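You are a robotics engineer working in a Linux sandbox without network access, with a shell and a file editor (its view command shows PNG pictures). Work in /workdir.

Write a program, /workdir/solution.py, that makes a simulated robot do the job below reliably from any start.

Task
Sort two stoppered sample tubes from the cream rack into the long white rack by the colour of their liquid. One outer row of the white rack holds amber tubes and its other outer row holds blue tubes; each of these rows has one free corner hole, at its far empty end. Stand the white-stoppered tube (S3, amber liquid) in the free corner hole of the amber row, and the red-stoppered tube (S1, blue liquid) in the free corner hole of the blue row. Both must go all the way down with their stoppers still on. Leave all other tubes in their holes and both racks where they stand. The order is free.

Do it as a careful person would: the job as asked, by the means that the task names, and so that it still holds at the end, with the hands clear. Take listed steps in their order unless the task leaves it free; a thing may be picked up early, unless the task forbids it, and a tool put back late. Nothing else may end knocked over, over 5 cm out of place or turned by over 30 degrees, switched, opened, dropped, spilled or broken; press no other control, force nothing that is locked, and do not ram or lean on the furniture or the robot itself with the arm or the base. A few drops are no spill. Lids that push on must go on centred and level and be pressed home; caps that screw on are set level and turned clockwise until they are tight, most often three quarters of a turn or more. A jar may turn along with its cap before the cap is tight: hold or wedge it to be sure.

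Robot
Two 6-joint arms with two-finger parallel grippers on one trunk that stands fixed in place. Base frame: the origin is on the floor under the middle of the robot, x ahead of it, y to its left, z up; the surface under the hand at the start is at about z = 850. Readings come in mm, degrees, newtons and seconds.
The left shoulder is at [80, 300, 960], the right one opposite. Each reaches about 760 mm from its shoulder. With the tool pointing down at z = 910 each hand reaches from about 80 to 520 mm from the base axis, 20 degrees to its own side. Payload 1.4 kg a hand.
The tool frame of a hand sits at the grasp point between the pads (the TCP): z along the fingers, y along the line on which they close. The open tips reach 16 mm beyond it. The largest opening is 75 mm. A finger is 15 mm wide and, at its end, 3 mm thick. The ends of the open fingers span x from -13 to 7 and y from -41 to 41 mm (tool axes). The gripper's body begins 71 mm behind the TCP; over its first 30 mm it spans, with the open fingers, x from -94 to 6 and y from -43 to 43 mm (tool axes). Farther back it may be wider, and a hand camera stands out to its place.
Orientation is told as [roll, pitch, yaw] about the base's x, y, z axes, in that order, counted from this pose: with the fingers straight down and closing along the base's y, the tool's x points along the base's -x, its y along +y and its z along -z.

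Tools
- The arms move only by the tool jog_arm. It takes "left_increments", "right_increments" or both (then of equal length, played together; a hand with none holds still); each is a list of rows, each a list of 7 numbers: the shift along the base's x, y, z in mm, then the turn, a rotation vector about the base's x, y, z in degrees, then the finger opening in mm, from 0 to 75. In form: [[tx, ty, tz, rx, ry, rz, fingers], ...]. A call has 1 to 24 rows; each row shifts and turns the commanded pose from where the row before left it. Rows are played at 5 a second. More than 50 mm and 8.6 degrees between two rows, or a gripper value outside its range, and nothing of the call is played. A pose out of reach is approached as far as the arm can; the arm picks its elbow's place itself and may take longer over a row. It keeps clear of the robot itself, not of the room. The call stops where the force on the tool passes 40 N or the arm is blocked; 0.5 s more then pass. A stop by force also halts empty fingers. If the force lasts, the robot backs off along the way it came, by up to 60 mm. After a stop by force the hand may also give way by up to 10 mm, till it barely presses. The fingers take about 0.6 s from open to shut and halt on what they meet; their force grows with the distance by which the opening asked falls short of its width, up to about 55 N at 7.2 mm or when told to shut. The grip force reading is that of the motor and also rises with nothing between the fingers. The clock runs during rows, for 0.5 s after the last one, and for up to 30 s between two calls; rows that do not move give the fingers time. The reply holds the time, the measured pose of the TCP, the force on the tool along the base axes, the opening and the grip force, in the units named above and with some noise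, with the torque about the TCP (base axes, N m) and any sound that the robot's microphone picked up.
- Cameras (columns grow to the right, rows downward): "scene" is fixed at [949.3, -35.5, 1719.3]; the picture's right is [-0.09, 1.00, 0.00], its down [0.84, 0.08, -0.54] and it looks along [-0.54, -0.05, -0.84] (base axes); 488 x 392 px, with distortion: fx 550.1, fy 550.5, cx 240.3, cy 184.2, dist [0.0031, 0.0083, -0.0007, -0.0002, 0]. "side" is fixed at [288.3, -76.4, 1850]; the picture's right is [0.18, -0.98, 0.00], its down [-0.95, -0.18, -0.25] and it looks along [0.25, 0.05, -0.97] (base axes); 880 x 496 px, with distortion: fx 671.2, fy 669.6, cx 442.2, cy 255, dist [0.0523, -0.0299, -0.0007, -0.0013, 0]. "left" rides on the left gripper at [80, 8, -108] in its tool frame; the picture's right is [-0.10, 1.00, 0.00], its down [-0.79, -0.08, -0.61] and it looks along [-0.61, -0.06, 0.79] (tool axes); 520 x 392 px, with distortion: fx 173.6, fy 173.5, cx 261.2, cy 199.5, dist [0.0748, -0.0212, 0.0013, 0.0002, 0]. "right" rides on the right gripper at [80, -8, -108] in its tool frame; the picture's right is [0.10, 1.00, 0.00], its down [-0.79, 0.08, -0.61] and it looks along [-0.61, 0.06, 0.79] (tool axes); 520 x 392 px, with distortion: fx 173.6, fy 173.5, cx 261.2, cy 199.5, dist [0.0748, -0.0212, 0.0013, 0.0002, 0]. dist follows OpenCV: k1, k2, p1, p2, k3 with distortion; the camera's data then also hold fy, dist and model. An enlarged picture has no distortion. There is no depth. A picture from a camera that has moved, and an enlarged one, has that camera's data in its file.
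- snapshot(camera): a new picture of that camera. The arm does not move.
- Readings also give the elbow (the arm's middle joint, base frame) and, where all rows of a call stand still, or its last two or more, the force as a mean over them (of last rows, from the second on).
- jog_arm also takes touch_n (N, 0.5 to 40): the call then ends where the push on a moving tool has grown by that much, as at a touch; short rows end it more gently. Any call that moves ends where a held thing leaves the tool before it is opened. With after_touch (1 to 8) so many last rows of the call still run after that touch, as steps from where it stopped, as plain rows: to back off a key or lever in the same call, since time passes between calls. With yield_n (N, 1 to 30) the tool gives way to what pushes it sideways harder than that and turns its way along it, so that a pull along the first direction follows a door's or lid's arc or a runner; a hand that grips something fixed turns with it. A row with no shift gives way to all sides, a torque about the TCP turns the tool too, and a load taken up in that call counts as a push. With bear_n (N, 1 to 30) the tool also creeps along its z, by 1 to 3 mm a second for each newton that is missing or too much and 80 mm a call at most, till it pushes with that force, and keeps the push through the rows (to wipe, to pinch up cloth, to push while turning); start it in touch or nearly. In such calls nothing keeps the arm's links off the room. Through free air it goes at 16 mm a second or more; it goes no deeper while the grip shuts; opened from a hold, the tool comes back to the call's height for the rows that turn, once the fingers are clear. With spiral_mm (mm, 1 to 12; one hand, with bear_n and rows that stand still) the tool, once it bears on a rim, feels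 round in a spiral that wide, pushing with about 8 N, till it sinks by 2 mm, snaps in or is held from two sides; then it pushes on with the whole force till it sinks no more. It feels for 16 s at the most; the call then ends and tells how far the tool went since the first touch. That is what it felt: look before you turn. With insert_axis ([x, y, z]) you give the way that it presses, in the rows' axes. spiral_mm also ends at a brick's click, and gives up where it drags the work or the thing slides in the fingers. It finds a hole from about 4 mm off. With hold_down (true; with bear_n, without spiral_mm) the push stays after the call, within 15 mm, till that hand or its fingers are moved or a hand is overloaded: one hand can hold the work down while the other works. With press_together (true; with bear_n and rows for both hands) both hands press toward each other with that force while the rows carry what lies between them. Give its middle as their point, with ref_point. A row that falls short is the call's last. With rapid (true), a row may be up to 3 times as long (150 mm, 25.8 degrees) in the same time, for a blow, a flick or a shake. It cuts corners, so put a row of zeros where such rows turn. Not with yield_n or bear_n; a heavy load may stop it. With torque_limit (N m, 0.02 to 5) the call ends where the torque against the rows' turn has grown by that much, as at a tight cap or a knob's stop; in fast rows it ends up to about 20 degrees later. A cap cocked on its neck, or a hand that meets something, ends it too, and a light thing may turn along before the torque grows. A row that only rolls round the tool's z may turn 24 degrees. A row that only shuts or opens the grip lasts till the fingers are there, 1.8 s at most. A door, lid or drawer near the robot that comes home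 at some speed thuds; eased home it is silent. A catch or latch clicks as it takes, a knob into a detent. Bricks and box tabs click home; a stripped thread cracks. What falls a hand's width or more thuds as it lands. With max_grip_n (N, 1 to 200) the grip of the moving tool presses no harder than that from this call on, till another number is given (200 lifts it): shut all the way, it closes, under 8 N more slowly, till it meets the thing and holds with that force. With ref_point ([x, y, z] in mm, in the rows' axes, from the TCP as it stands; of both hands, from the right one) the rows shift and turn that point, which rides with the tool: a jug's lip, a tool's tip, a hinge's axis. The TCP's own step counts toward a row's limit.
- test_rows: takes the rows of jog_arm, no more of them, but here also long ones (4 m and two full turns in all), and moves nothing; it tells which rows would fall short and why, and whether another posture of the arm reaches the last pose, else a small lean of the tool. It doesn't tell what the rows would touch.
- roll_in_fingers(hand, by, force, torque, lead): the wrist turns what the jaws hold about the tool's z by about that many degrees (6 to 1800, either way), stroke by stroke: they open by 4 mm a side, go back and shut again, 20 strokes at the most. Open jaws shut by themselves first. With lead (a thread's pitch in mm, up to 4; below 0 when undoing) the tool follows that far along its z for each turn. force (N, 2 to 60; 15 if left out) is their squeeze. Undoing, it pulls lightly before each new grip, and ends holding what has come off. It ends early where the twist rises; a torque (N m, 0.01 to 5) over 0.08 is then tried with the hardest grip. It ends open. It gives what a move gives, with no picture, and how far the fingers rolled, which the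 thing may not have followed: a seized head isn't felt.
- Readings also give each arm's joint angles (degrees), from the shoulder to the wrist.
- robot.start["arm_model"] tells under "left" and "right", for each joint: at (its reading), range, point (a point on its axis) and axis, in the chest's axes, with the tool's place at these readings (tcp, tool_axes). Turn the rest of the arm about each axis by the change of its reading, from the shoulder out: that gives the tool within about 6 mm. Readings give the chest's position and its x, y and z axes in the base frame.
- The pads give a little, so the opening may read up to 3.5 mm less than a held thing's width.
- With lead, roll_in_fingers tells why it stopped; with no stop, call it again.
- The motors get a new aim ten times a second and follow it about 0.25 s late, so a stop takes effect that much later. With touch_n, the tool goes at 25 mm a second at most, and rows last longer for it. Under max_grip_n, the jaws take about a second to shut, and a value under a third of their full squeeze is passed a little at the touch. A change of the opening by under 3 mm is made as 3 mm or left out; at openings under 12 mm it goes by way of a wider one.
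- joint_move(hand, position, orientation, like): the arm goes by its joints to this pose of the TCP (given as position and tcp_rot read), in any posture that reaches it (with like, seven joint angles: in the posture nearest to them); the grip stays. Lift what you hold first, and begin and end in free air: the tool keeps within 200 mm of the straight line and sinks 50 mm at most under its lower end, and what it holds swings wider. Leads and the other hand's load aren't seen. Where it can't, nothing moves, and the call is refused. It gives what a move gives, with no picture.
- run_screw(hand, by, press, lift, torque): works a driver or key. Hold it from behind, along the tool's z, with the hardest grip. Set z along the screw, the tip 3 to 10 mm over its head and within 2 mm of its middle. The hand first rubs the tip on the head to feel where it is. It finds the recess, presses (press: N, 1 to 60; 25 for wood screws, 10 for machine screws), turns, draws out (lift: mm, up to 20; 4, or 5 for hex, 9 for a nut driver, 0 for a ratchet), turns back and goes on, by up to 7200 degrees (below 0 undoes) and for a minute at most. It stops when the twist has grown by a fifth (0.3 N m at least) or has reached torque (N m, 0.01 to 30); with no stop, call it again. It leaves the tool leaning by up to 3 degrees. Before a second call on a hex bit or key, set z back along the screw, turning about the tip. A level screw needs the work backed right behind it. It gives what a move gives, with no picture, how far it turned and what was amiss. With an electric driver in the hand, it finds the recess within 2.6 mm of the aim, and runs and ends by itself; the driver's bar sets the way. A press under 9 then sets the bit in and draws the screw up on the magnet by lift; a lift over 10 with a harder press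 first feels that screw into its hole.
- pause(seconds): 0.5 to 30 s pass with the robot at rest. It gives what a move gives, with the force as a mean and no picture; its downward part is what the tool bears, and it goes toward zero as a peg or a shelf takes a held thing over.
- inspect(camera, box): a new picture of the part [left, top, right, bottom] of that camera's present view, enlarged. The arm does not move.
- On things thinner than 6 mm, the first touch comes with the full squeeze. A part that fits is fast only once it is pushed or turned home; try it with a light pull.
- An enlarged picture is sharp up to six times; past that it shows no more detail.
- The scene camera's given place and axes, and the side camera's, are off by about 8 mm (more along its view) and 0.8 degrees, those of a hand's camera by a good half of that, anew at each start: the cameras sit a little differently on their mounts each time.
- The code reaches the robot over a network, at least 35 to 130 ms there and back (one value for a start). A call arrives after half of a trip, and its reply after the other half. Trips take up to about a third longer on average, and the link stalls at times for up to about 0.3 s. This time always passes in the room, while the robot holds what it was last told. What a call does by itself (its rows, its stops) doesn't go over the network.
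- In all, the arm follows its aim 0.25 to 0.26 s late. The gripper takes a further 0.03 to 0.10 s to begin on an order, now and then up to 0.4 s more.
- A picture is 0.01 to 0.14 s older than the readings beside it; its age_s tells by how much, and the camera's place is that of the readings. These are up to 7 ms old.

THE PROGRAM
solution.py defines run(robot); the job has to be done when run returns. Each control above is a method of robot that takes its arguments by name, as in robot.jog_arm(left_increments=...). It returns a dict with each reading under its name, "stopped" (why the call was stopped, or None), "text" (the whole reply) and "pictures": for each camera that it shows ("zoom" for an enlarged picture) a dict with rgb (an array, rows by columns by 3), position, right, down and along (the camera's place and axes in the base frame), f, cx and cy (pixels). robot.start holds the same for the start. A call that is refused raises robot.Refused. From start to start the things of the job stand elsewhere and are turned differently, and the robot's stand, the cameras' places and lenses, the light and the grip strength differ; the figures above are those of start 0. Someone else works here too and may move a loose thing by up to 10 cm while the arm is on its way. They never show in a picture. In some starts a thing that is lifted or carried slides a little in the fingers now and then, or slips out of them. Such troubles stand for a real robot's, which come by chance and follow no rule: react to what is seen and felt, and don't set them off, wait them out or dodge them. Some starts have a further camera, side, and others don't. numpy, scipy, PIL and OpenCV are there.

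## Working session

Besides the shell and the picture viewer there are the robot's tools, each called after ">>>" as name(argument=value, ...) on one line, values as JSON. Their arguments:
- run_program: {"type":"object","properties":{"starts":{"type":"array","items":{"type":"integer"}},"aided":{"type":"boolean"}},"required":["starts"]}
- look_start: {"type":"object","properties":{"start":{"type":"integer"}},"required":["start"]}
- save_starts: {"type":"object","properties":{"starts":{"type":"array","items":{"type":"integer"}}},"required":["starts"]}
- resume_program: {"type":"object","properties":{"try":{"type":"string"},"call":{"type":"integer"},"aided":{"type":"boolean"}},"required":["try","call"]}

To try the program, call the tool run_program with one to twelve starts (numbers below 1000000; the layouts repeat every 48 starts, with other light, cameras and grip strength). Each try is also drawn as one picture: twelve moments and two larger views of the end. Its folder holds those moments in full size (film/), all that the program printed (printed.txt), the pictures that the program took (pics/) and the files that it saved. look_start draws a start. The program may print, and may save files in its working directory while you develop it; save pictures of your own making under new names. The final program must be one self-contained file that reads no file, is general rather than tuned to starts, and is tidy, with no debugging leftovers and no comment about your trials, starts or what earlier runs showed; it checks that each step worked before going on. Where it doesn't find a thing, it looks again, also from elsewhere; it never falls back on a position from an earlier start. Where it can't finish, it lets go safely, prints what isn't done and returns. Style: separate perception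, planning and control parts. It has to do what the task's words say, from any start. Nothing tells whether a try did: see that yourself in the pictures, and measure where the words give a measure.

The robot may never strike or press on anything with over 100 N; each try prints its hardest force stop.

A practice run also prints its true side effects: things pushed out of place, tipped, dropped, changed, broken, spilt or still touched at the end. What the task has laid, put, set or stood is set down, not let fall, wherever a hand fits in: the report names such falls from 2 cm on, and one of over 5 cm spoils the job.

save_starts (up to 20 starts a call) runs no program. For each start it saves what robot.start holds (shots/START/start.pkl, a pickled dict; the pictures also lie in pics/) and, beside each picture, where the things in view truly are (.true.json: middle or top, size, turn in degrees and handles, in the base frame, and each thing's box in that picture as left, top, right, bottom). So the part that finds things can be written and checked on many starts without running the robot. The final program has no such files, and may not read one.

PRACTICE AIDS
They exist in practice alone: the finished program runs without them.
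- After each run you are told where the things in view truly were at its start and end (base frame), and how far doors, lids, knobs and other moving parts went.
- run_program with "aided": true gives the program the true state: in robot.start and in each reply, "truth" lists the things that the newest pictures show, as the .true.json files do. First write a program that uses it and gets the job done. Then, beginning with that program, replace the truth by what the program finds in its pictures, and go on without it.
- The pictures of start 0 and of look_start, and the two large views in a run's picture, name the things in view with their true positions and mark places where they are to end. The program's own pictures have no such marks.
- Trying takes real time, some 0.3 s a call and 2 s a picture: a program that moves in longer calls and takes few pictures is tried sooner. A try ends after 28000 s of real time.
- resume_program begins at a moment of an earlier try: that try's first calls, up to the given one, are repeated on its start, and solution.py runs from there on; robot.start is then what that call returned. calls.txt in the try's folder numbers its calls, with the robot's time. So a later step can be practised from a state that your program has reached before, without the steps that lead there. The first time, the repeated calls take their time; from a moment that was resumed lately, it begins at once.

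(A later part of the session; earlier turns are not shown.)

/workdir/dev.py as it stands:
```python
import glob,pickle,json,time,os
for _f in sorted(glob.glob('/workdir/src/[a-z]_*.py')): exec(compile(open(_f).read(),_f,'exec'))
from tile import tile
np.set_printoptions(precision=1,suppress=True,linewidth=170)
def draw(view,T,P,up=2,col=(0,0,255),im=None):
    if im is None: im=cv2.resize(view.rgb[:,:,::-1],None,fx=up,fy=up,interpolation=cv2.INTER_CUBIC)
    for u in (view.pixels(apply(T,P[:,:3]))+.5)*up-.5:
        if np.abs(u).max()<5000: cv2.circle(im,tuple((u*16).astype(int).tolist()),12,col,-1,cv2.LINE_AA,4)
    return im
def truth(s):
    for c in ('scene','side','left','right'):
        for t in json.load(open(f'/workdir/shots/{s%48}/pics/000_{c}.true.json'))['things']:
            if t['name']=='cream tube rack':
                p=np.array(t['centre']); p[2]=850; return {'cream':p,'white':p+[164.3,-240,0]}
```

```bash
cd /workdir && cat src/g_hand.py src/h_skills.py
```

```text
class Hand(Arm):
    """An arm that steers by its camera.

    The motors read a pose that is some way off, so each hand keeps its own places for the racks,
    and the tilt that sets the racks upright in its pictures.
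    """

    def __init__(self, robot, side):
        super().__init__(robot, side)
        self.lens = View(robot.start["pictures"][side])
        self.mount = inverse(self.pose) @ self.lens.pose
        self.camera_y = self.mount[1, 3]
        self.tilt = np.eye(3)
        self.places = {}
        self.colour = None      # the sample in the fingers
        self.held = None        # and its pose on the tool

    def tool(self):
        return frame(self.tilt @ self.pose[:3, :3], self.pose[:3, 3])

    def camera(self):
        return self.tool() @ self.mount

    def tube_in(self, rack):
        """The held tube's pose in a rack's frame."""
        return inverse(self.places[rack]) @ self.tool() @ self.held

    def zoom(self, points, margin=8.0):
        return enlarge(self.robot, self.side, self.lens, points, margin)

    def snapshot(self):
        return View(self.robot.snapshot(camera=self.side)["pictures"][self.side])

    def calibrate(self):
        """Finds where the camera sits on the tool; the fingers have to be open before something light."""
        tips = [[FINGER_EDGE, side * 42, z] for side in (-1, 1) for z in (-25, FINGER_REACH + 8)]
        mount = find_mount(self.zoom(apply(inverse(self.mount), tips)), self.mount, self.width)
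        if mount is not None:
            self.mount = mount
        return mount is not None

    def note(self, rack, seen):
        """Takes in that the rack has this pose in the camera's frame."""
        self.tilt = turn_onto((self.pose @ self.mount @ seen)[:3, 2], UP)
        self.places[rack] = self.camera() @ seen

    def in_sight(self, rack, pose):
        """The points on a rack's edges that the camera has in view."""
        points = apply(pose, rack.edges[:, :3])
        return points[self.lens.inside(self.lens.pixels(points), -20)]

    def locate(self, rack, wide=False):
        """Finds a rack near where it is expected; returns the picture and the rack's pose in it."""
        expected, fits = inverse(self.camera()) @ self.places[rack], []
        for swing in (0.2,) if wide else (0.0, 0.12):
            pose = fit_rack(self.snapshot(), rack, expected, swing)[0] if swing else expected
            points = self.in_sight(rack, pose)
            if len(points) < 60:
                continue
            if wide:
                points = np.r_[points, apply(pose, np.insert(rack.holes.reshape(-1, 2), 2, rack.seat + 115, axis=1))]
            view = self.zoom(points)
            for search in (0.03, 0.08):
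                fits.append((*fit_rack(view, rack, pose, search), view))
                if fits[-1][1] > GOOD_FIT:
                    break
            if fits[-1][1] > GOOD_FIT:
                break
        pose, score, view = max(fits, key=lambda fit: fit[1], default=(None, 0, None))
        if score < FAIR_FIT:
            raise Trouble(f"the {self.side} camera doesn't see the {rack.name} rack where it should be")
        self.note(rack, pose)
        return view, pose

    def track(self, rack):
        """Follows a rack after a short move."""
        expected = inverse(self.camera()) @ self.places[rack]
        points = self.in_sight(rack, expected)
        if len(points) >= 60:
            pose, score = fit_rack(self.zoom(points), rack, expected, 0.0)
            shift = apply(pose @ inverse(expected), points.mean(0)) - points.mean(0)
            if score > FAIR_FIT and np.linalg.norm(shift) < 4.0:
                return self.note(rack, pose)
        self.locate(rack)

    def fit_tube(self, parts, spread):
        """Finds how the tube lies in the fingers, from a picture of each of these stretches of it."""
        if not self.holding():
            raise Trouble("the tube has left the fingers")
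        in_camera = inverse(self.mount) @ self.held
        sights = [(self.zoom(apply(in_camera, np.outer(part, UP)), 4.0), self.mount) for part in parts]
        axis = self.held[:3, 2]
        across = unit(np.cross((0, 1, 0), axis))
        pivot = frame(np.c_[across, np.cross(axis, across), axis], apply(self.held, 80 * UP))
        held, edges, liquid = TubeFit(sights, self.colour, self.held, pivot, (*spread, 0.001)).best()
        if min(edges) < 0.45 or liquid < 0.1:
            return False
        self.held = held
        return True

    def measure_tube(self, afresh=False):
        """Measures the held tube by its two ends, after a view of all of it if it may lie far off."""
        ends = ((75, 118), (-14, 30)), (1.5, 0.5, 0.7, 0.005, 0.025)
        if not afresh and self.fit_tube(*ends):
            return
        if not (self.fit_tube(((-25, 125),), (2.0, 1.0, 6.0, 0.03, 0.08)) and self.fit_tube(*ends)):
            raise Trouble("the tube doesn't show between the fingers")

    def sight(self, rack, points):
        """An enlarged picture of points in a rack's frame, and the camera's pose in that frame."""
        pose = inverse(self.camera()) @ self.places[rack]
        return self.zoom(apply(pose, points), 4.0), inverse(pose)

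    def cross_check(self, watcher, rack):
        """Measures the held tube against a rack with this hand's camera and another's, which gives its depth."""
        tube = self.tube_in(rack)
        sights = [hand.sight(rack, apply(tube, np.outer((-8, 118), UP))) for hand in (watcher, self)]
        spread = (1.2, 1.2, 1.5, 0.02, 0.02, 0.001)
        tube, edges, _ = TubeFit(sights, self.colour, tube, tube @ frame(None, 75 * UP), spread, rack.hidden).best()
        if edges[0] < 0.35 or edges[1] < 0.15:
            raise Trouble("the two cameras don't agree on the tube")
        self.held = inverse(self.tool()) @ self.places[rack] @ tube

    def find_standing(self, slot, colour):
        """The pose, in its rack's frame, of a stoppered tube that stands in a slot; None if none shows there."""
        seated = frame(None, (*slot.hole, slot.rack.seat))
        sights = [self.sight(slot.rack, apply(seated, np.outer((0, 145), UP)))]
        spread = (0.6, 0.6, 12.0, 0.012, 0.012, 0.001)
        tube, edges, _ = TubeFit(sights, colour, seated, seated, spread, slot.rack.hidden).best()
        return tube if edges[0] > 0.35 else None

    def watch(self, slot):
        """Goes to where the camera sees a slot and a tube over it from the side, clear of the other hand."""
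        self.travel(look_pose(self.chain, slot_point(self.places, slot, slot.rack.top + 40), 370.0, 26.0))
        self.locate(slot.rack, wide=True)

    def as_read(self, pose, spare=0.0):
        """What to command for a pose, drawn into the arm's reach."""
        return self.chain.within_reach(frame(self.tilt.T @ pose[:3, :3], pose[:3, 3]), spare)

    def travel(self, pose):
        """Goes to a pose by way of a height at which nothing is in the way."""
        pose = self.as_read(pose)
        ends = [frame(end[:3, :3], (*end[:2, 3], max(end[2, 3], TRAVEL_Z))) for end in (self.command, pose)]
        self.go(*map(self.chain.within_reach, ends), pose)

    def look_at(self, slot, aside=0.0):
        """Goes to where the camera has a slot's rack in full view, and finds the rack."""
        distance, dip = (280.0, 43.0) if self.holding() else (250.0, 35.0)
        self.travel(look_pose(self.chain, slot_point(self.places, slot, slot.rack.top), distance, dip, aside))
        return self.locate(slot.rack, wide=True)

    def approach(self, pose, gain=1.0, pace=8.0):
        """Moves by what lies between the tool, as it was last seen, and a pose."""
        error = gain * difference(pose, self.tool())
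        self.ease(error[:3], error[3:] * (np.abs(error[3:]).max() > 0.008), pace=pace)


def pick(hand, plan, slot, colour):
    """Takes a tube by its glass, just under the stopper."""
    def goal(height):
        bottom = slot_point(hand.places, slot, slot.rack.seat + height)
        return grip_pose(hand.chain, bottom, plan.pitch, plan.pick_turn)

    def settle(height, sideways, upward, gain):
        for _ in range(8):
            error = difference(goal(height), hand.tool())[:3]
            if np.hypot(*error[:2]) < sideways and abs(error[2]) < upward:
                return
            hand.ease(gain * error, pace=4.0)
            hand.locate(slot.rack)
        if np.linalg.norm(error) > 2 * np.hypot(sideways, upward):
            raise Trouble("the hand doesn't come to rest at the tube")

    hand.opening = 44.0
    hand.go(hand.as_read(goal(72)))
    hand.locate(slot.rack)
    hand.approach(goal(52))
    hand.locate(slot.rack)
    settle(48, 3.0, 8.0, 0.9)
    hand.opening = PICK_OPENING
    for height in (32, 16, 6):
        hand.approach(goal(height))
        hand.locate(slot.rack)
    lower = 0.0
    for _ in range(6):
        settle(-lower, 1.4, 1.8, 0.75)
        hand.grip()
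        if GLASS_WIDTHS[0] < hand.width < GLASS_WIDTHS[1] and LIGHT_SQUEEZE[0] < hand.squeeze < LIGHT_SQUEEZE[1]:
            break
        if hand.width > GLASS_WIDTHS[1] and hand.squeeze > LIGHT_SQUEEZE[0]:    # the pads are on the stopper
            lower = 4.0
        hand.set_opening(PICK_OPENING)
        hand.locate(slot.rack)
    else:
        raise Trouble("the fingers don't close lightly on the glass")
    hand.track(slot.rack)
    hand.colour = colour
    hand.held = inverse(hand.tool()) @ frame(None, slot_point(hand.places, slot, slot.rack.seat))


def misalignment(hand, slot):
    """The held tube's point at a rack's plates, that point's offset from the hole's axis, and the tube's lean."""
    tube = hand.tube_in(slot.rack)
    middle = slot.rack.top if tube[2, 3] > slot.rack.guide + 12 else slot.rack.guide
    point = max(middle - tube[2, 3], LEDGE) * UP
    return point, apply(tube, point)[:2] - slot.hole, np.cross(UP, tube[:3, 2])


def beyond(error, slack):
    """What is left of an error that is worth correcting."""
    return error * np.clip(np.linalg.norm(error) / slack - 0.5, 0, 1)


def follow_axis(hand, slot, rise, aim=(0, 0), gain=1.0, pace=CREEP_PACE, watcher=None):
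    """One slow step of the held tube along a hole's axis, which also takes out a part of its misalignment."""
    point, offset, lean = misalignment(hand, slot)
    to_base = hand.places[slot.rack][:3, :3]
    shift = to_base @ np.r_[0.7 * gain * beyond(aim - offset, 0.4), rise]
    spin = -0.5 * gain * to_base @ beyond(lean, 0.005)
    hand.ease(shift, spin, apply(hand.tool() @ hand.held, point), pace, by_wrist=np.linalg.norm(offset) < 4)
    if not hand.holding():
        raise Trouble("the tube has left the fingers")
    hand.track(slot.rack)
    if watcher:
        hand.cross_check(watcher, slot.rack)


def draw_out(hand, slot, step, pace):
    """Eases the held tube up along a hole's axis till it is clear of the hole."""
    for _ in range(30):
        if hand.tube_in(slot.rack)[2, 3] > slot.rack.top + 4:
            return
        follow_axis(hand, slot, step, pace=pace)
    raise Trouble("the tube doesn't come out of its hole")


def align(hand, plan, slot):
    """Brings the held tube upright over a hole, by way of a pose from which the camera sees more of the rack."""
    def goal(height):
        return carry_pose(hand.chain, slot_point(hand.places, slot, slot.rack.top + height), hand.held, plan.place_turn)

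    high = goal(62)
    back = unit(high[:3, 2] * (-1, -1, 0))
    hand.go(hand.as_read(nudge(np.r_[55 * back, np.radians(12) * np.cross(back, UP)], high[:3, 3]) @ high, 8.0))
    hand.locate(slot.rack)
    for height in (50, 36):
        hand.approach(goal(height))
        with contextlib.suppress(Trouble):      # from up here the rack may lie under the camera's view
            hand.locate(slot.rack)
    hand.approach(goal(24))
    hand.locate(slot.rack)


def hover(hand, watcher, slot):
    """Eases the held tube down to a hole's mouth."""
    watcher.track(slot.rack)
    hand.cross_check(watcher, slot.rack)
    for _ in range(16):
        gap = hand.tube_in(slot.rack)[2, 3] - slot.rack.top
        off = np.linalg.norm(misalignment(hand, slot)[1])
        if gap < 3.5 and off < 1.5:
            return
        rise = -0.3 * (gap - 6) if gap < 10 and off > 1.5 else -min(0.4 * gap + 0.5, 6)
        follow_axis(hand, slot, rise, watcher=watcher)
    raise Trouble("the tube doesn't come to rest over its hole")


def lower(hand, watcher, plan, slot):
    """Eases the held tube down a hole as far as the hand fits; False if it sticks on the way."""
    rack, centre = slot.rack, HoleCentre()
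    lag = waited = catches = 0      # how far the command has gone on without the tube; steps spent on centring it
    for _ in range(70):
        height, offset = hand.tube_in(rack)[2, 3], misalignment(hand, slot)[1]
        end = rack.seat + release_height(hand.chain, hand.camera_y, hand.places, slot, hand.held, plan.place_turn)
        if height < end + 2.0:
            return True
        gap = min((gap for gap in height + LEDGE - np.array([rack.top, rack.guide]) if gap > -1.5), default=np.inf)
        if lag > (3.5 if gap < 1.5 else 9):
            if gap > 1.5 or catches == 6:
                break
            centre.note(offset, WALL_PLAY, BOTTOM_PLAY)
            rise, waited, catches = lag + 1.5, 0, catches + 1
        elif gap < 4 and lag < 1.5 and waited < 4 and np.linalg.norm(centre.aim() - offset) > 0.55:
            rise, waited = 0.0, waited + 1
        else:
            rise, waited = -min(np.clip(gap / 2.2, 2.2, 6), 0.6 * (height - end) + 0.8), waited * (gap < 4)
        follow_axis(hand, slot, rise, centre.aim(), gain=float(lag < 1.5), watcher=watcher)
        lag = 0 if height - hand.tube_in(rack)[2, 3] > 0.8 or rise > 0 else lag - rise
    return False


def place(hand, watcher, plan, slot):
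    """Stands the held tube in a slot and backs away."""
    hand.measure_tube(afresh=True)
    align(hand, plan, slot)
    for _ in range(3):
        hover(hand, watcher, slot)
        if lower(hand, watcher, plan, slot):
            break
        draw_out(hand, slot, 6.0, CREEP_PACE)
        follow_axis(hand, slot, 12.0, pace=3.0)
    else:
        raise Trouble("the tube sticks in its hole")
    hand.set_opening(RELEASE_OPENING)
    hand.colour = hand.held = None
    hand.rise(45.0)
```

```bash
cd /workdir && cat src/i_job.py dbg.py m.sh pc.py ed.py mk.sh
```

```text
# ----------------------------------------------------------------------------- the job

NAMES = {BLUE: "S1 (blue, red stopper)", AMBER: "S3 (amber, white stopper)"}
ATTEMPTS = 5


class Job:
    def __init__(self, robot):
        self.robot = robot
        self.hands = [Hand(robot, side) for side in ("left", "right")]
        self.cream, self.white = cream_rack(), white_rack()
        self.rows_read = False
        self.sources = {}   # the cream rack's hole of each sample
        self.plan = None    # for the sample that was picked last
        self.done = set()

    def goal(self, colour):
        return Slot(self.white, self.white.goals[colour])

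    def nearest_hand(self, rack, point=(0, 0)):
        return min(self.hands, key=lambda hand: np.linalg.norm(apply(hand.places[rack], (*point, 0)) - hand.chain.base))

    def other_hand(self, hand):
        return self.hands[hand is self.hands[0]]

    def park(self, hand):
        yaw = 40.0 if hand.side == "left" else -10.0
        hand.travel(frame(tool_rotation(65, yaw), hand.chain.base + turn(np.radians(yaw) * UP) @ (420, 0, TRAVEL_Z + 10)))

    def get_ready(self):
        """Lifts the hands off the table and finds how their cameras sit."""
        for hand in self.hands:
            hand.go(frame(None, 30 * UP) @ hand.command, frame(tool_rotation(25, 0), hand.command[:3, 3] + 140 * UP))
            for pitch, yaw in ((80, 0), (92, 0), (80, 15), (80, -15), (65, 0)):
                hand.go(frame(tool_rotation(pitch, yaw), hand.chain.base + (470, 0, TRAVEL_Z + 10)))
                if hand.calibrate():
                    break

    def survey(self):
        """Finds both racks with the fixed cameras."""
        for hand in self.hands:
            self.park(hand)
        cameras = [name for name in ("side", "scene") if name in self.robot.start["pictures"]]
        for rack, models in ((self.cream, [self.cream]), (self.white, [white_rack(), white_rack(mirrored=True)])):
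            place = find_rack(self.robot, cameras, models)
            if place is None:
                raise Trouble(f"the {rack.name} rack isn't seen")
            for hand in self.hands:
                hand.places[rack] = same_way_round(place, hand.places.get(rack, place))

    def read_rows(self):
        """Sees from near by which row of the white rack holds which colour, and at which end."""
        hand = self.nearest_hand(self.white)
        place = hand.places[self.white]
        hand.travel(look_pose(hand.chain, apply(place, 80 * UP), 300.0, 33.0))
        models = [white_rack(), white_rack(mirrored=True)]
        _, rack, pose = best_model(hand.snapshot(), models, inverse(hand.camera()) @ place, 0.2)
        score, rack, pose = best_model(hand.zoom(apply(pose, rack.corners)), models, pose, 0.02)
        if score < GOOD_FIT:
            raise Trouble("the white rack's rows aren't made out")
        hand.note(rack, pose)
        self.other_hand(hand).places[rack] = same_way_round(place, hand.places[rack])
        for each in self.hands:
            del each.places[self.white]
        self.white, self.rows_read = rack, True
        self.park(hand)

    def find_samples(self):
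        """Sees from two sides what stands in the cream rack."""
        hand = self.nearest_hand(self.cream)
        self.park(self.other_hand(hand))
        tubes, samples = read_rack([hand.look_at(Slot(self.cream, (0, 0)), aside) for aside in (14, -14)], self.cream)
        self.cream.tubes = {hole: self.cream.seat + TUBE_LENGTH + STOPPER_HEIGHT * (hole in samples.values())
                            for hole in tubes}
        self.sources = {colour: Slot(self.cream, hole) for colour, hole in samples.items()}

    def fetch(self, colour):
        """Takes a sample out of the cream rack, with the hand that suits it; returns that hand."""
        source, target = self.sources[colour], self.goal(colour)
        plans = [plan_transfer(hand, hand.places, source, target) for hand in self.hands]
        plan = min(filter(None, plans), key=lambda plan: plan.cost, default=None)
        if plan is None:
            raise Trouble("neither hand reaches both holes")
        hand = plan.hand
        self.park(self.other_hand(hand))
        hand.look_at(source)
        self.plan = plan_transfer(hand, hand.places, source, target) or plan
        pick(hand, self.plan, source, colour)
        del source.rack.tubes[source.hole]
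        draw_out(hand, source, 11.0, 2.5)
        return hand

    def deliver(self, hand, slot):
        """Stands the held sample in a slot while the other hand watches."""
        hand.look_at(slot)
        self.other_hand(hand).watch(slot)
        place(hand, self.other_hand(hand), self.plan, slot)

    def is_home(self, hand, colour):
        """Whether a sample is seen all the way down in its hole, with its stopper on."""
        goal = self.goal(colour)
        for aside in (0, 15):
            hand.look_at(goal, aside)
            tube = hand.find_standing(goal, colour)
            if tube is not None and abs(tube[2, 3] - goal.rack.seat) < 2.5:
                goal.rack.tubes[goal.hole] = goal.rack.seat + TUBE_LENGTH + STOPPER_HEIGHT
                return True
        return False

    def finish(self, hand):
        """Delivers the sample that a hand holds, and checks on it."""
        colour = hand.colour
        self.deliver(hand, self.goal(colour))
        if not self.is_home(hand, colour):
            raise Trouble(f"{NAMES[colour]} isn't seen all the way down in its hole")
        self.done.add(colour)

    def work(self):
        """Looks at how things stand, and does what is left to do."""
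        self.survey()
        if not self.rows_read:
            self.read_rows()
        for hand in self.hands:
            if hand.holding():
                self.finish(hand)
        self.find_samples()
        for colour in NAMES:
            if colour in self.done:
                continue
            goal = self.goal(colour)
            if colour in self.sources:
                self.finish(self.fetch(colour))
            elif self.is_home(self.nearest_hand(goal.rack, goal.hole), colour):
                self.done.add(colour)
        if len(self.done) < len(NAMES):
            raise Trouble("a sample isn't seen in either rack")

    def back_off(self):
        """Takes both hands up out of the racks after something went wrong."""
        for hand in self.hands:
            if hand.opening == 0 and not hand.holding():
                hand.colour = hand.held = None
                hand.set_opening(RELEASE_OPENING)
            for slot in (self.goal(hand.colour), self.sources.get(hand.colour)) if hand.holding() else ():
                if slot and np.linalg.norm(misalignment(hand, slot)[1]) < 8.0:
                    with contextlib.suppress(Trouble):
                        draw_out(hand, slot, 6.0, CREEP_PACE)
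            if hand.pose[2, 3] < TABLE_Z + 200:
                hand.rise(TABLE_Z + 210 - hand.pose[2, 3])

    def run(self):
        self.get_ready()
        for _ in range(ATTEMPTS):
            try:
                self.work()
                break
            except (Trouble, self.robot.Refused) as trouble:
                print(trouble)
                self.back_off()
        for hand in self.hands:
            self.park(hand)
        for colour, name in NAMES.items():
            print(name, "is in its hole" if colour in self.done else "is NOT in its hole")


def run(robot):
    Job(robot).run()


# ---- development logging
import pickle,time,traceback,functools
np.set_printoptions(precision=1,suppress=True,linewidth=200)
LOG=open('log.txt','w'); T0=time.time(); DATA=[]; CALLS=[0]; LAST={}
import re
def log(*a): print(f'[{CALLS[0]}]',re.sub(r' +',' ',' '.join(map(str,a))).replace('[ ','[').replace(' ]',']'),file=LOG,flush=True)
def wrap(owner,name,after):
    old=getattr(owner,name) if isinstance(owner,type) else globals()[name]
    @functools.wraps(old)
    def new(*a,**k):
        r=old(*a,**k); after(r,*a,**k); return r
    setattr(owner,name,new) if isinstance(owner,type) else globals().__setitem__(name,new)
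def announce(name):
    old=globals()[name]
    def new(*a,**k):
        log('>>',name); CUR['slot']=next((x for x in a if isinstance(x,Slot)),None); r=old(*a,**k); log('<<',name,r); return r
    globals()[name]=new
CUR={'slot':None}; BAD=[]
for n in ('pick','align','hover','lower','draw_out','place'): announce(n)
wrap(None,'fit_rack',lambda r,*a,**k:LAST.setdefault('s',[]).append(round(float(r[1]),2)))
def state(h):
    s=CUR['slot']; o=''
    if s:
        if h.held is None:
            T=h.tool(); e=apply(T,GRIP_POINT)-slot_point(h.places,s,s.rack.seat); o=f'grip pt {turn(-np.radians(h.chain.bearing(T[:3,3]))*UP)@e} pitch {np.degrees(np.arccos(-T[2,2])):.1f}'
        else:
            T=inverse(h.places[s.rack])@h.tool()@h.held; o=f'tip {T[:3,3]-np.r_[s.hole,s.rack.top]} lean {np.degrees(T[:2,2])}'
    return o+f' lead {difference(h.command,h.pose)[:3]} w {h.width} spare {h.chain.spare_reach(h.command):.0f}'
wrap(Hand,'locate',lambda r,h,rack,wide=False:log(h.side[0],rack.name,LAST.pop('s',None),state(h),(f'place {h.places[rack][:3,3]} tilt {np.degrees(turn_vector(h.tilt))}' if wide else '')))
wrap(Hand,'track',lambda r,h,rack:log(h.side[0],LAST.pop('s',None),state(h)) if h.holding() else LAST.pop('s',None))
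_fa=follow_axis
SCENE=False
def follow_axis(h,slot,rise,aim=(0,0),gain=1.0,pace=CREEP_PACE,watcher=None):
    p0=h.pose[2,3]; _fa(h,slot,rise,aim,gain,pace,watcher)
    _,o,l=misalignment(h,slot); T=h.tube_in(slot.rack)
    log('M' if slot.rack.name=='white' else 'C',f'{rise:.1f}','g' if gain else '-',f'dz {h.pose[2,3]-p0:.1f} z {T[2,3]-slot.rack.top:.1f}','off',o,'g',apply(T,72*UP)[:2]-slot.hole,'aim',np.array(aim),'in',inverse(h.held)[:3,3],f'sp {h.chain.spare_reach(h.pose):.0f}',LAST.get('tf'))
    if SCENE and watcher:
        if 'scene' not in LAST: LAST['scene']=View(h.robot.start['pictures']['scene'])
        v=LAST['scene']; P=apply(inverse(v.pose)@watcher.places[slot.rack],[(*slot.hole,z) for z in (40,220)])
        enlarge(h.robot,'scene',v,P,10); DATA.append((CALLS[0],h.colour,slot.hole,T,watcher.places[slot.rack])); pickle.dump(DATA,open('scene.pkl','wb'))
wrap(TubeFit,'best',lambda r,f:LAST.update(tf=np.array(r[1])*100//1))
wrap(TubeFit,'best',lambda r,f:log('  tube',100*np.array(r[1])//1,round(r[2],2),'moved tip',apply(inverse(f.pivot)@r[0],0*UP)-apply(inverse(f.pivot)@f.start,0*UP),'top',apply(inverse(f.pivot)@r[0],100*UP)-apply(inverse(f.pivot)@f.start,100*UP)))
wrap(Hand,'calibrate',lambda r,h:log('mount',h.side,r,h.mount[:3,3]))
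wrap(Arm,'grip',lambda r,h:log('GRIP',h.width,h.squeeze))
wrap(None,'search_rack',lambda r,robot,cam,whole,models:log('search',cam,models[0].name,LAST.pop('s',None),None if r[1] is None else ((whole.pose@r[2])[:3,3],np.degrees(turn_vector((whole.pose@r[2])[:3,:3])))))
wrap(None,'best_model',lambda r,*a:log('models',LAST.pop('s',None)))
wrap(None,'read_rack',lambda r,*a:log('contents',np.array(r[0]).tolist(),{k:np.array(v).tolist() for k,v in r[1].items()}))
wrap(Hand,'find_standing',lambda r,h,s,c:log('standing',None if r is None else r[:3,3]-np.r_[s.hole,s.rack.seat]))
_he=hole_evidence; EV=[]
def hole_evidence(*a):
    r=_he(*a); EV.append(r)
    if len(EV)==12: log('glass',[round(float(e[0]),2) for e in EV]); EV.clear()
    return r
wrap(None,'plan_transfer',lambda r,h,*a:log('plan',h.side,r and (round(r.cost),*r[2:])))
wrap(Trouble,'__init__',lambda r,s,*a:log('TROUBLE',*a,LAST.pop('s',None)))
class Proxy:
    def __init__(s,robot): s._r=robot; s.start=robot.start; s.Refused=robot.Refused
    def __getattr__(s,n):
        def call(**k):
            if len(BAD)>1: raise SystemError('blow-up?')
            CALLS[0]+=1; t=time.time(); r=getattr(s._r,n)(**k)
            LAST.update({h:r.get(h+'_wrist_force') for h in ('left','right')}); LAST['truth']=r.get('truth')
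            if n=='jog_arm' and time.time()-t>20+4*len(k.get('left_increments') or k.get('right_increments'))*.2: log('SLOW',time.time()-t); BAD.append(1)
            if r.get('stopped'): log('STOPPED',r['stopped'])
            for line in r['text'].splitlines():
                if any(w in line for w in ('sound','thud','click','heard','short')): log('TEXT',line[:200])
            return r
        return call
_run=run
def run(robot):
    try: _run(Proxy(robot))
    except Exception: log(traceback.format_exc()[-700:]); print(traceback.format_exc()[-120:])
    log('real',round(time.time()-T0))
#!/bin/bash
for r in "$@"; do echo == $r; grep -E "\] M |SLOW|TROUB|<< hover|<< lower|Error|standing|TEXT|GRIP" runs/$r/log.txt | sed -e 's/\] M /] /' -e 's/\. / /g' -e 's/\.\]/]/g' -e 's/-0 /0 /g' -e 's/-0\]/0]/g' -e 's/ aim \[0 0\]//' -e 's/^\[\([0-9]*\)\]/\1/' | cut -c1-120; done
"""tile the pictures taken at given call numbers: pc.py RUN scale cols call..."""
import sys,glob,cv2,re
from tile import tile
def pics(run):
    calls=[l.split() for l in open(run+'/calls.txt') if re.match(r'\d+ ',l)]
    ids=[int(c[0]) for c in calls if c[3] in('inspect','snapshot')]
    files=sorted(f for f in glob.glob(run+'/pics/*.png') if '/000_' not in f)
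    files.sort(key=lambda f:int(f.split('/')[-1].split('_')[0]))
    assert len(ids)==len(files),(len(ids),len(files))
    return dict(zip(ids,files))
if __name__=='__main__':
    ims=[]; run=None
    for a in sys.argv[3:]:
        if not a.isdigit(): run='runs/'+a; P=pics(run); continue
        im=cv2.imread(P[int(a)])
        if 'scene' not in P[int(a)] and 'side' not in P[int(a)]: im=im[::-1,::-1].copy()
        cv2.putText(im,a,(4,16),0,.55,(0,255,0),2); ims.append(im)
    tile(ims,int(sys.argv[2]),'v/a.png',float(sys.argv[1]))
def sub(f,a,b):
    f='/workdir/'+(f if f.endswith('.py') else __import__('glob').glob(f'/workdir/src/{f}_*.py')[0][9:])
    s=open(f).read(); assert s.count(a)==1,(f,s.count(a),a); open(f,'w').write(s.replace(a,b))
def between(f,a,b,new):
    f='/workdir/'+(f if f.endswith('.py') else __import__('glob').glob(f'/workdir/src/{f}_*.py')[0][9:])
    s=open(f).read(); assert s.count(a)==1,(f,s.count(a),a); i=s.index(a); j=s.index(b,i+1) if b else len(s); open(f,'w').write(s[:i]+new+s[j:])
#!/bin/bash
cd /workdir; cat src/[a-z]_*.py $@ > solution.py; python3 -m py_compile solution.py
```

```bash
cd /workdir && ./m.sh 040_start8 | head -90; ls runs | tail -8; cat t14.py | head -40; cat tile.py
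```

```text
== 040_start8
40 GRIP 11.7 5.8
77 -6.0 g dz -6.1 z 18.7 off [-0.7 0.7] g [-0.2 0.5] in [-9.9 2.4 84] sp 88 [56 81]
81 -6.0 g dz -10.1 z 8.5 off [-1.2 -0.2] g [-0.6 -0.3] in [-10.1 2.5 83.8] sp 93 [59 81]
85 -3.9 g dz -1.3 z 7.8 off [0.5 0.5] g [0.5 0.5] in [-10.1 2.6 83.8] sp 95 [56 80]
89 -3.6 g dz -3.2 z 4.9 off [1.2 0.5] g [1.1 0.4] in [-10.3 2.6 83.7] sp 97 [53 87]
93 -2.4 g dz -3.3 z 0.5 off [0.2 -0.8] g [0.2 -0.7] in [-10.4 2.6 83.6] sp 100 [53 87]
93 << hover None
97 -2.8 g dz -2.3 z -1.0 off [0.4 0] g [0.2 0.1] in [-10.4 2.7 83.7] sp 100 [52 87]
101 -2.2 g dz -3.7 z -4.8 off [0.1 0.4] g [0 0.3] in [-10.5 2.8 83.7] sp 102 [51 91]
105 -2.2 g dz -1.5 z -6.1 off [0.1 0.4] g [0.1 0.2] in [-10.5 2.8 83.7] sp 102 [52 90]
109 -2.2 g dz -1.8 z -8.0 off [0.3 0.2] g [0.4 0.1] in [-10.6 2.8 83.7] sp 103 [47 89]
113 -6.0 g dz -6.1 z -14.1 off [0.5 0.1] g [0.8 0] in [-10.9 2.9 83.5] sp 105 [38 92]
117 -6.0 g dz -6.7 z -20.7 off [-0.1 -0.3] g [0 -0.4] in [-11 3 83.6] sp 108 [38 86]
121 TROUBLE the two cameras don't agree on the tube None
123 6.0 g dz 3.4 z -19.8 off [0 0.2] g [0 0.1] in [-11 3 83.6] sp 109 [30 82]
125 6.0 g dz 7.8 z -11.9 off [0.8 -0.4] g [0.6 -0.3] in [-11 3 83.6] sp 105 [30 82]
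127 6.0 g dz 6.7 z -5.8 off [-0.2 -0.9] g [-0.2 -0.9] in [-11 3 83.6] sp 102 [30 82]
129 6.0 g dz 4.3 z -1.4 off [-0.3 -0.4] g [-0.2 -0.2] in [-11 3 83.6] sp 100 [30 82]
131 6.0 g dz 8.0 z 6.7 off [-0.6 -0.1] g [-0.7 0.2] in [-11 3 83.6] sp 97 [30 82]
163 -6.0 g dz -9.9 z 15.4 off [-0.4 0.6] g [0.3 0] in [-10.1 2.5 83.9] sp 86 [53 86]
167 -6.0 g dz -4.0 z 10.6 off [0 -0.6] g [0.5 -0.7] in [-10.2 2.5 83.8] sp 91 [52 88]
171 -4.8 g dz -7.4 z 3.9 off [0.6 1] g [0.6 0.7] in [-10.4 2.6 83.7] sp 96 [55 89]
175 -2.1 g dz -1.0 z 2.7 off [0.4 0.3] g [0.4 0.1] in [-10.4 2.6 83.7] sp 97 [55 90]
175 << hover None
179 -3.8 g dz -2.8 z 0.4 off [0 -0.5] g [0.1 -0.6] in [-10.5 2.7 83.8] sp 97 [54 88]
183 -2.7 g dz -5.7 z -5.3 off [-0.3 0.8] g [-0.1 0.7] in [-10.6 2.7 83.7] sp 101 [48 88]
187 0.0 g dz -0.6 z -5.8 off [-0.2 0] g [0.1 0] in [-10.6 2.7 83.7] sp 100 [45 89]
191 -2.2 g dz -1.6 z -7.6 off [0.2 -0.2] g [0.3 -0.1] in [-10.9 2.7 83.6] sp 102 [48 89]
195 -5.9 g dz -3.3 z -10.7 off [0.5 -0.4] g [0.6 -0.3] in [-10.9 2.8 83.6] sp 103 [40 92]
199 -3.7 g dz -3.1 z -13.9 off [0.1 0.1] g [0.1 -0.1] in [-10.9 2.9 83.6] sp 105 [42 89]
199 << lower True
205 standing [0 0 0]
229 GRIP 11.4 18.5
232 GRIP 11.9 5.8
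261 TROUBLE the right camera doesn't see the white rack where it should be [0.22, 0.21, 0.14, 0.16, 0.18]
274 -6.0 g dz -6.4 z 18.9 off [-0.5 0.3] g [-0.2 0.1] in [-8.8 -7.7 84] sp 95 [61 86]
278 -6.0 g dz -6.7 z 11.9 off [-0.3 0.1] g [0.3 -0.1] in [-9.1 -8 83.7] sp 99 [60 79]
282 -5.2 g dz -6.2 z 6.3 off [-0.5 0.4] g [-0.1 0.4] in [-9.1 -8 83.7] sp 103 [60 80]
286 -3.0 g dz -4.2 z 2.2 off [-0.4 -0.4] g [-0.2 -0.3] in [-9.1 -8 83.7] sp 106 [57 81]
286 << hover None
290 -3.6 g dz -1.6 z 0.5 off [0.1 -0.6] g [0.3 -0.4] in [-9.1 -8.1 83.6] sp 107 [57 79]
294 -2.8 g dz -2.4 z -1.5 off [0.4 -0.5] g [0.3 -0.4] in [-9 -8 83.6] sp 108 [55 82]
298 -2.2 g dz -2.9 z -4.5 off [-0.4 -0.7] g [-0.2 -0.7] in [-9.2 -8.1 83.6] sp 110 [54 82]
302 0.0 g dz 0.7 z -4.0 off [0.1 0.8] g [0.1 0.7] in [-9.2 -8.1 83.6] sp 110 [58 82]
306 0.0 g dz 0.4 z -3.9 off [0.4 -0.2] g [0.4 -0.6] in [-9.3 -8.2 83.6] sp 110 [54 83]
310 -2.2 g dz -2.6 z -5.9 off [0.1 -0.5] g [0.4 -0.6] in [-9.3 -8.2 83.6] sp 110 [57 81]
314 -2.2 g dz 0.3 z -5.6 off [0.8 0.7] g [1 0.6] in [-9.2 -8.1 83.5] sp 111 [56 83]
318 -2.2 - dz -2.8 z -8.1 off [0.2 -0.2] g [0.8 -0.4] in [-9.3 -8.2 83.4] sp 112 [57 80]
322 -6.0 g dz -6.7 z -15.1 off [-0.4 -0.7] g [0.3 -0.8] in [-9.5 -8.5 83.3] sp 116 [52 87]
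326 -6.0 g dz -7.0 z -22.2 off [0.7 -0.4] g [1.1 -0.5] in [-8.9 -7.8 83.3] sp 121 [49 82]
330 -6.0 g dz -6.0 z -28.2 off [0 -0.6] g [0.4 -0.8] in [-8.5 -7.3 83.5] sp 124 [49 82]
334 -5.1 g dz -4.2 z -33.3 off [-0.6 0.4] g [0.3 0.2] in [-8.2 -7.1 83.8] sp 127 [37 78]
338 -2.8 g dz -4.9 z -36.6 off [0.6 0] g [-0.3 0.1] in [-9.3 -8.1 83.3] sp 131 [44 73]
342 0.0 g dz -0.2 z -37.0 off [0.4 0.2] g [-0.4 0] in [-9.4 -8.2 83.2] sp 130 [46 72]
346 -2.2 g dz -1.3 z -38.0 off [0.9 0.2] g [0.1 0] in [-9.5 -8.3 83.3] sp 129 [39 73]
350 0.0 g dz 0.7 z -37.9 off [0.8 -0.6] g [0.4 -0.3] in [-9.6 -8.3 83.3] sp 128 [41 73]
354 0.0 g dz 0.5 z -37.7 off [0.7 -0.8] g [0.3 -0.4] in [-9.5 -8.3 83.3] sp 128 [38 73]
358 0.0 g dz 0.5 z -37.3 off [0.7 -0.5] g [0.3 -0.3] in [-9.5 -8.3 83.3] sp 127 [39 76]
362 TROUBLE the two cameras don't agree on the tube None
364 6.0 g dz 3.6 z -35.9 off [0.1 -0.1] g [0 0.1] in [-9.5 -8.3 83.3] sp 126 [30 76]
366 6.0 g dz 5.7 z -30.3 off [-1 -0.6] g [-0.9 -0.4] in [-9.5 -8.3 83.3] sp 124 [30 76]
368 6.0 g dz 5.1 z -25.5 off [1.1 -0.9] g [1.1 -0.6] in [-9.5 -8.3 83.3] sp 120 [30 76]
370 6.0 g dz 5.7 z -19.9 off [0.3 -0.4] g [0.4 -0.1] in [-9.5 -8.3 83.3] sp 118 [30 76]
372 6.0 g dz 6.9 z -12.5 off [-1.7 -0.9] g [-1.3 -0.5] in [-9.5 -8.3 83.3] sp 115 [30 76]
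374 6.0 g dz 5.1 z -7.5 off [-1.1 -0.4] g [-0.6 0] in [-9.5 -8.3 83.3] sp 112 [30 76]
376 6.0 g dz 6.0 z -1.2 off [-0.7 0.1] g [-0.5 0.2] in [-9.5 -8.3 83.3] sp 111 [30 76]
378 6.0 g dz 5.9 z 4.6 off [-0.1 0.3] g [-0.2 0.4] in [-9.5 -8.3 83.3] sp 108 [30 76]
402 TROUBLE the right camera doesn't see the white rack where it should be [0.33, 0.32, 0.15, 0.14, 0.28]
413 -6.0 g dz -4.6 z 11.2 off [-0.8 -0.5] g [0.3 -0.3] in [-8.6 -7.4 84.4] sp 90 [60 78]
417 -5.0 g dz -5.0 z 6.6 off [-0.2 0] g [-0.1 0.2] in [-8.7 -7.5 84.3] sp 96 [58 77]
421 -3.1 g dz -4.5 z 3.1 off [0.3 -0.1] g [0.5 -0.2] in [-8.9 -7.7 84] sp 98 [56 77]
421 << hover None
425 -4.0 g dz -2.4 z 0.5 off [0.3 -1] g [0.5 -0.7] in [-9 -7.8 84] sp 100 [56 78]
429 -2.8 g dz -2.2 z -1.4 off [0.7 -1.2] g [0.9 -0.9] in [-9.2 -8.1 83.9] sp 101 [49 81]
433 -2.2 g dz -0.5 z -2.3 off [0.7 0.3] g [0.8 0.4] in [-9.2 -8.1 83.9] sp 102 [50 83]
437 0.0 g dz -1.2 z -3.6 off [0.3 0.1] g [0.5 -0.2] in [-9.3 -8.2 83.9] sp 103 [46 83]
441 -2.2 g dz -3.5 z -6.4 off [0.1 -0.8] g [0.3 -0.8] in [-9.4 -8.2 83.9] sp 105 [48 84]
445 0.0 g dz 0.3 z -6.5 off [1.2 -0.4] g [0.9 -0.2] in [-9.4 -8.3 83.9] sp 105 [51 84]
449 0.0 g dz -0.2 z -6.8 off [0.7 -0.7] g [0.7 -0.6] in [-9.4 -8.3 83.9] sp 105 [46 85]
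453 0.0 g dz 0.6 z -6.2 off [0.6 -0.9] g [0.6 -0.8] in [-9.4 -8.3 83.9] sp 105 [47 84]
457 -2.2 g dz -2.6 z -9.1 off [-1.4 -1] g [-1 -0.7] in [-9 -7.8 84.1] sp 107 [50 84]
461 -6.0 g dz -8.3 z -17.0 off [-0.8 -0.8] g [-0.5 -0.6] in [-9 -7.9 84] sp 109 [46 87]
465 -6.0 g dz -6.1 z -22.9 off [-0.2 0.5] g [-0.4 0.2] in [-9.1 -8 84.1] sp 112 [42 86]
469 -6.0 g dz -5.5 z -29.0 off [0.6 -0.1] g [0.8 -0.2] in [-8.5 -7.4 84.4] sp 115 [35 84]
473 TROUBLE the two cameras don't agree on the tube None
475 6.0 g dz 3.2 z -32.0 off [1.8 -0.6] g [1.8 -0.8] in [-8.5 -7.4 84.4] sp 117 [25 84]
477 6.0 g dz 5.9 z -25.8 off [0.3 -0.5] g [0 -0.4] in [-8.5 -7.4 84.4] sp 115 [25 84]
479 6.0 g dz 5.7 z -20.0 off [-0.7 0.6] g [-0.8 0.6] in [-8.5 -7.4 84.4] sp 113 [25 84]
481 6.0 g dz 6.9 z -13.0 off [-2.5 -0.4] g [-2.2 -0.2] in [-8.5 -7.4 84.4] sp 110 [25 84]
037_start8
037_start9
038_start9
039_start1
040_start1
040_start3
040_start8
040_start9
from dev import *
from pc import pics
import collections,sys
def load(f):
    d=json.load(open(f[:-4]+'.json')); d['rgb']=cv2.imread(f)[:,:,::-1]; return View(d)
if __name__=='__main__':
  white=white_rack(); P=pics('runs/020_start2')
  for calls,place,tilt in (([39,44,46,48,50,52,56,60,64,70,76,82,88,138,140,322,327,329,394],(618.4,-3.3,857.2),(2.1,2.4,0)),([421,426,428,430,434,438,442,452,462,470,476,482,499],(606.9,-3.4,860.3),(2.1,4.2,0))):
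    acc=collections.defaultdict(list)
    for c in calls:
        v=load(P[c]); cam=frame(turn(np.radians(tilt))@v.pose[:3,:3],v.pose[:3,3])
        pose,sc=fit_rack(v,white,inverse(cam)@frame(None,place),0.12)
        if sc<0.7: print(c,'bad',sc); continue
        eye=inverse(pose)[:3,3]
        for i in range(4):
            for j in range(15):
                x,y=white.holes[i,j]; E=ring_samples(x,y,103,6.5,40); E=E[~white.hidden(E[:,:3],eye)]
                if len(E)<36: continue
                px,n=v.outline(pose,E)
                if not v.inside(px).all(): continue
                scale=v.f/apply(pose,(x,y,103))[2]
                if scale<1.3: continue
                g,cl=v.nearest_edges(px,n,1.5*scale)
                J=np.stack([((v.pixels(apply(pose,E[:,:3]+d))-px)*n).sum(1) for d in (np.array([1.,0,0]),np.array([0,1.,0]),(E[:,:3]-(x,y,103))/6.5)],1)
                w=cl.copy(); s=np.zeros(3)
                for _ in range(5):
                    s=np.linalg.solve(J.T@(J*w[:,None])+1e-2*np.eye(3),J.T@(w*g)); w=cl/(1+((g-J@s)/.7)**2)
                if cl.mean()>.5: acc[i,j].append(s)
    print('----')
    for j in range(15):
        print(j,' | '.join((f'{len(acc[i,j]):2d} '+' '.join(f'{a:5.2f}' for a in np.median(acc[i,j],0))) if acc[i,j] else ' '*20 for i in range(4)))
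import cv2,sys,numpy as np
def tile(ims,n,out,scale=1):
    ims=[cv2.imread(i) if isinstance(i,str) else i for i in ims]
    if scale!=1: ims=[cv2.resize(i,None,fx=scale,fy=scale,interpolation=cv2.INTER_AREA if scale<1 else cv2.INTER_CUBIC) for i in ims]
    H=max(i.shape[0] for i in ims);W=max(i.shape[1] for i in ims)
    ims=[np.pad(i,((0,H-i.shape[0]+2),(0,W-i.shape[1]+2),(0,0))) for i in ims]
    while len(ims)%n: ims.append(ims[0]*0)
    cv2.imwrite(out,np.vstack([np.hstack(ims[i:i+n]) for i in range(0,len(ims),n)]))
if __name__=='__main__': tile(sys.argv[4:],int(sys.argv[2]),sys.argv[1],float(sys.argv[3]))
```

```bash
cd /workdir && python3 pc.py 0.8 3 040_start8 76 120 193 192 360 361 && echo ok
```

```text
Traceback (most recent call last):
  File "/workdir/pc.py", line 15, in <module>
    im=cv2.imread(P[int(a)])
                  ~^^^^^^^^
KeyError: 192
```

```bash
cd /workdir && sed -n '1,3p;118,124p' runs/040_start8/calls.txt | cut -c1-120; python3 pc.py 0.7 3 040_start8 76 120 361 77 121 362
```

```text
1 2.2 s jog_arm
2 5.0 s jog_arm
3 5.1 s inspect
118 122.0 s jog_arm
119 122.1 s inspect
120 122.2 s inspect
121 122.3 s inspect
122 125.1 s jog_arm
123 125.2 s inspect
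124 127.8 s jog_arm
```

View /workdir/v/a.png

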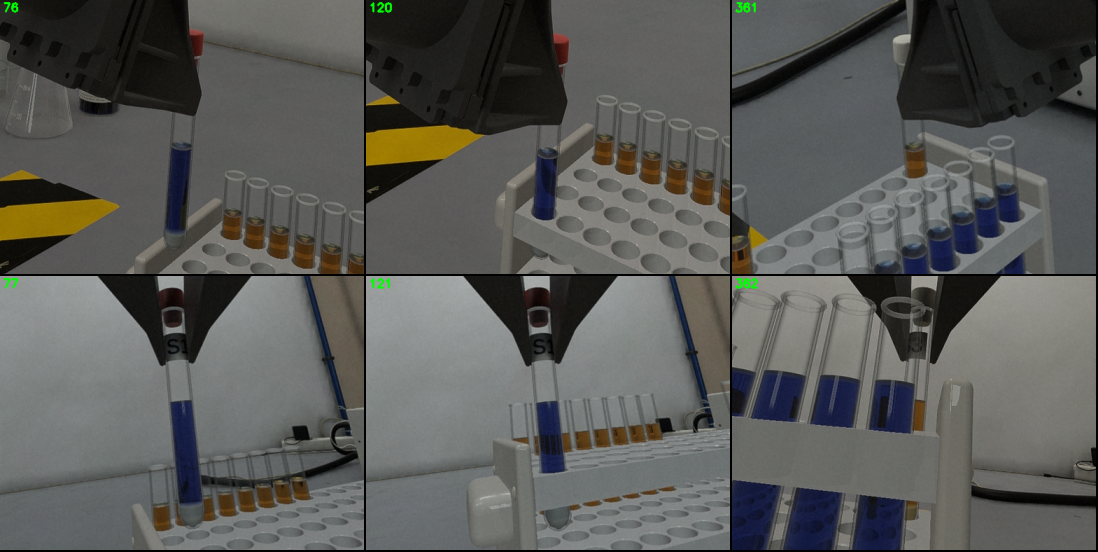

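```bash
cd /workdir && grep -h real runs/040_*/log.txt; ./m.sh 040_start9 | head -50 | cut -c1-100
```

```text
[524] real 1085
[510] real 1049
[576] real 1133
[378] real 860
== 040_start9
40 GRIP 11.7 2.7
43 GRIP 11.4 5.3
80 -6.0 g dz -4.9 z 18.5 off [-0.5 -0.3] g [-0.7 -0.2] in [-8.1 2.2 84] sp 116 [66 89]
84 -6.0 g dz -6.9 z 11.6 off [-0.4 0.1] g [-0.5 0.3] in [-8.1 2.3 84] sp 120 [68 84]
88 -5.2 g dz -4.1 z 7.6 off [-0.6 0.2] g [-0.8 0.3] in [-8.1 2.3 84] sp 122 [67 83]
92 -3.5 g dz -3.6 z 3.8 off [-0.7 -0.3] g [-0.9 -0.2] in [-8.2 2.4 84.1] sp 124 [62 85]
96 -2.0 g dz -1.8 z 2.1 off [0.3 -0.8] g [0.1 -0.7] in [-8.4 2.4 84] sp 124 [66 84]
96 << hover None
100 -3.5 g dz -4.7 z -2.7 off [-0.3 0.5] g [-0.7 0.2] in [-8.4 2.8 83.9] sp 127 [64 87]
104 0.0 g dz 0.0 z -2.7 off [-0.5 -0.2] g [-0.9 -0.5] in [-8.6 2.9 83.9] sp 127 [64 89]
108 0.0 g dz 0.7 z -2.4 off [-0.7 -1.1] g [-0.8 -1.1] in [-8.5 2.9 83.9] sp 127 [67 86]
112 0.0 g dz 1.7 z -1.0 off [0.5 -2.1] g [0.5 -1.4] in [-8.7 2.5 84] sp 127 [61 85]
116 -2.2 g dz -1.1 z -2.1 off [-0.2 -1.3] g [0 -1] in [-8.6 2.6 83.9] sp 127 [64 85]
120 0.0 g dz 0.2 z -1.8 off [1.3 0.2] g [0.9 0.2] in [-8.5 2.9 83.9] sp 128 [60 85]
124 0.0 g dz -0.1 z -2.2 off [0.4 0.7] g [-0.2 0.3] in [-8.6 3 83.9] sp 129 [63 83]
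128 0.0 g dz -1.5 z -2.4 off [-0.6 0.4] g [-0.8 0.2] in [-8.9 3 83.7] sp 128 [57 85]
132 0.0 g dz -0.7 z -3.2 off [-0.6 0.3] g [-0.6 0.1] in [-9.1 3 83.7] sp 129 [57 88]
136 -2.2 g dz -0.6 z -3.7 off [0.1 -0.4] g [0 -0.5] in [-9 2.9 83.7] sp 129 [58 86]
140 -2.2 - dz -2.7 z -6.5 off [-0.3 -0.4] g [-0.2 -0.4] in [-9.3 2.9 83.6] sp 130 [55 88]
144 -2.2 g dz -1.9 z -8.4 off [0 -0.1] g [0 -0.2] in [-9.2 3 83.7] sp 131 [58 84]
148 -6.0 g dz -6.0 z -13.9 off [0 -0.5] g [0.1 -0.4] in [-9.5 3 83.6] sp 135 [42 87]
152 -6.0 g dz -3.9 z -17.8 off [0.4 -0.9] g [0.1 -0.8] in [-9.6 3.2 83.6] sp 137 [49 84]
156 -6.0 g dz -7.8 z -25.5 off [-0.4 -0.8] g [-0.1 -0.3] in [-9.6 3.1 83.6] sp 140 [38 79]
160 -6.0 g dz -5.3 z -30.6 off [-0.6 -0.6] g [0 -0.4] in [-9.5 3 83.6] sp 142 [36 79]
164 -4.0 g dz -4.1 z -35.0 off [-0.1 -0.5] g [0 -0.5] in [-9.4 3 83.7] sp 145 [44 77]
168 -2.2 g dz -1.1 z -36.1 off [0 -0.8] g [-0.1 -0.9] in [-9.4 3.2 83.7] sp 145 [46 79]
172 0.0 g dz -0.6 z -37.6 off [0.1 -0.3] g [-0.2 -0.5] in [-9.3 3.2 83.6] sp 147 [43 83]
176 -2.2 g dz -2.2 z -39.1 off [-0.1 -0.5] g [-0.3 -0.6] in [-9.4 3.3 83.7] sp 147 [50 82]
180 -2.2 g dz -0.5 z -39.5 off [-0.1 -0.4] g [-0.3 -0.6] in [-9.4 3.2 83.6] sp 147 [49 80]
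184 -2.2 - dz -2.4 z -41.9 off [-0.1 -0.4] g [-0.4 -0.7] in [-9.4 3.3 83.6] sp 149 [47 81]
188 -6.0 g dz -6.0 z -47.6 off [-0.2 -0.9] g [-0.6 -1.1] in [-9.7 3.3 83.6] sp 152 [37 86]
192 TROUBLE the two cameras don't agree on the tube None
194 6.0 g dz 6.5 z -46.5 off [-0.5 -1.2] g [-1 -1.2] in [-9.7 3.3 83.6] sp 153 [30 76]
196 6.0 g dz 6.1 z -40.9 off [0.3 -0.8] g [0 -1.3] in [-9.7 3.3 83.6] sp 149 [30 76]
198 6.0 g dz 4.8 z -35.8 off [-0.6 -1.5] g [-0.7 -1.7] in [-9.7 3.3 83.6] sp 148 [30 76]
200 6.0 g dz 5.7 z -30.2 off [-0.8 -0.3] g [-0.5 -0.5] in [-9.7 3.3 83.6] sp 146 [30 76]
202 6.0 g dz 6.0 z -24.1 off [-0.7 -0.4] g [-0.9 -0.4] in [-9.7 3.3 83.6] sp 144 [30 76]
204 6.0 g dz 5.3 z -19.2 off [-0.7 -0.5] g [-0.8 -0.5] in [-9.7 3.3 83.6] sp 140 [30 76]
206 6.0 g dz 7.4 z -12.0 off [-0.3 -1.3] g [-0.7 -1.3] in [-9.7 3.3 83.6] sp 138 [30 76]
208 6.0 g dz 7.2 z -4.5 off [-0.2 -2.1] g [-0.6 -2.2] in [-9.7 3.3 83.6] sp 134 [30 76]
210 6.0 g dz 5.1 z -0.0 off [-3.3 -3.2] g [-3.1 -3.3] in [-9.7 3.3 83.6] sp 132 [30 76]
212 6.0 g dz 5.7 z 6.5 off [-4.1 -5.2] g [-3.6 -5.2] in [-9.7 3.3 83.6] sp 128 [30 76]
244 -6.0 g dz -7.3 z 15.6 off [-0.3 1] g [-0.1 0.5] in [-7.8 2.1 84.2] sp 113 [64 82]
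248 -6.0 g dz -5.1 z 10.2 off [0.2 0.7] g [0.2 0.3] in [-7.8 2.2 84.3] sp 116 [67 85]
252 -4.6 g dz -4.8 z 5.7 off [0.4 -1.3] g [-0.2 -1.4] in [-7.9 2.5 84.4] sp 120 [66 85]
256 -2.8 g dz -1.0 z 3.6 off [0.1 -1.4] g [-0.2 -1.1] in [-7.9 2.3 84.5] sp 121 [63 86]
260 -1.9 g dz -2.4 z 1.4 off [0.2 0.1] g [-0.1 0] in [-7.9 2.7 84.3] sp 122 [66 85]
260 << hover None
264 -3.2 g dz -5.1 z -2.5 off [0.9 1.4] g [0.9 1.2] in [-8.4 2.6 84.1] sp 125 [53 85]
```

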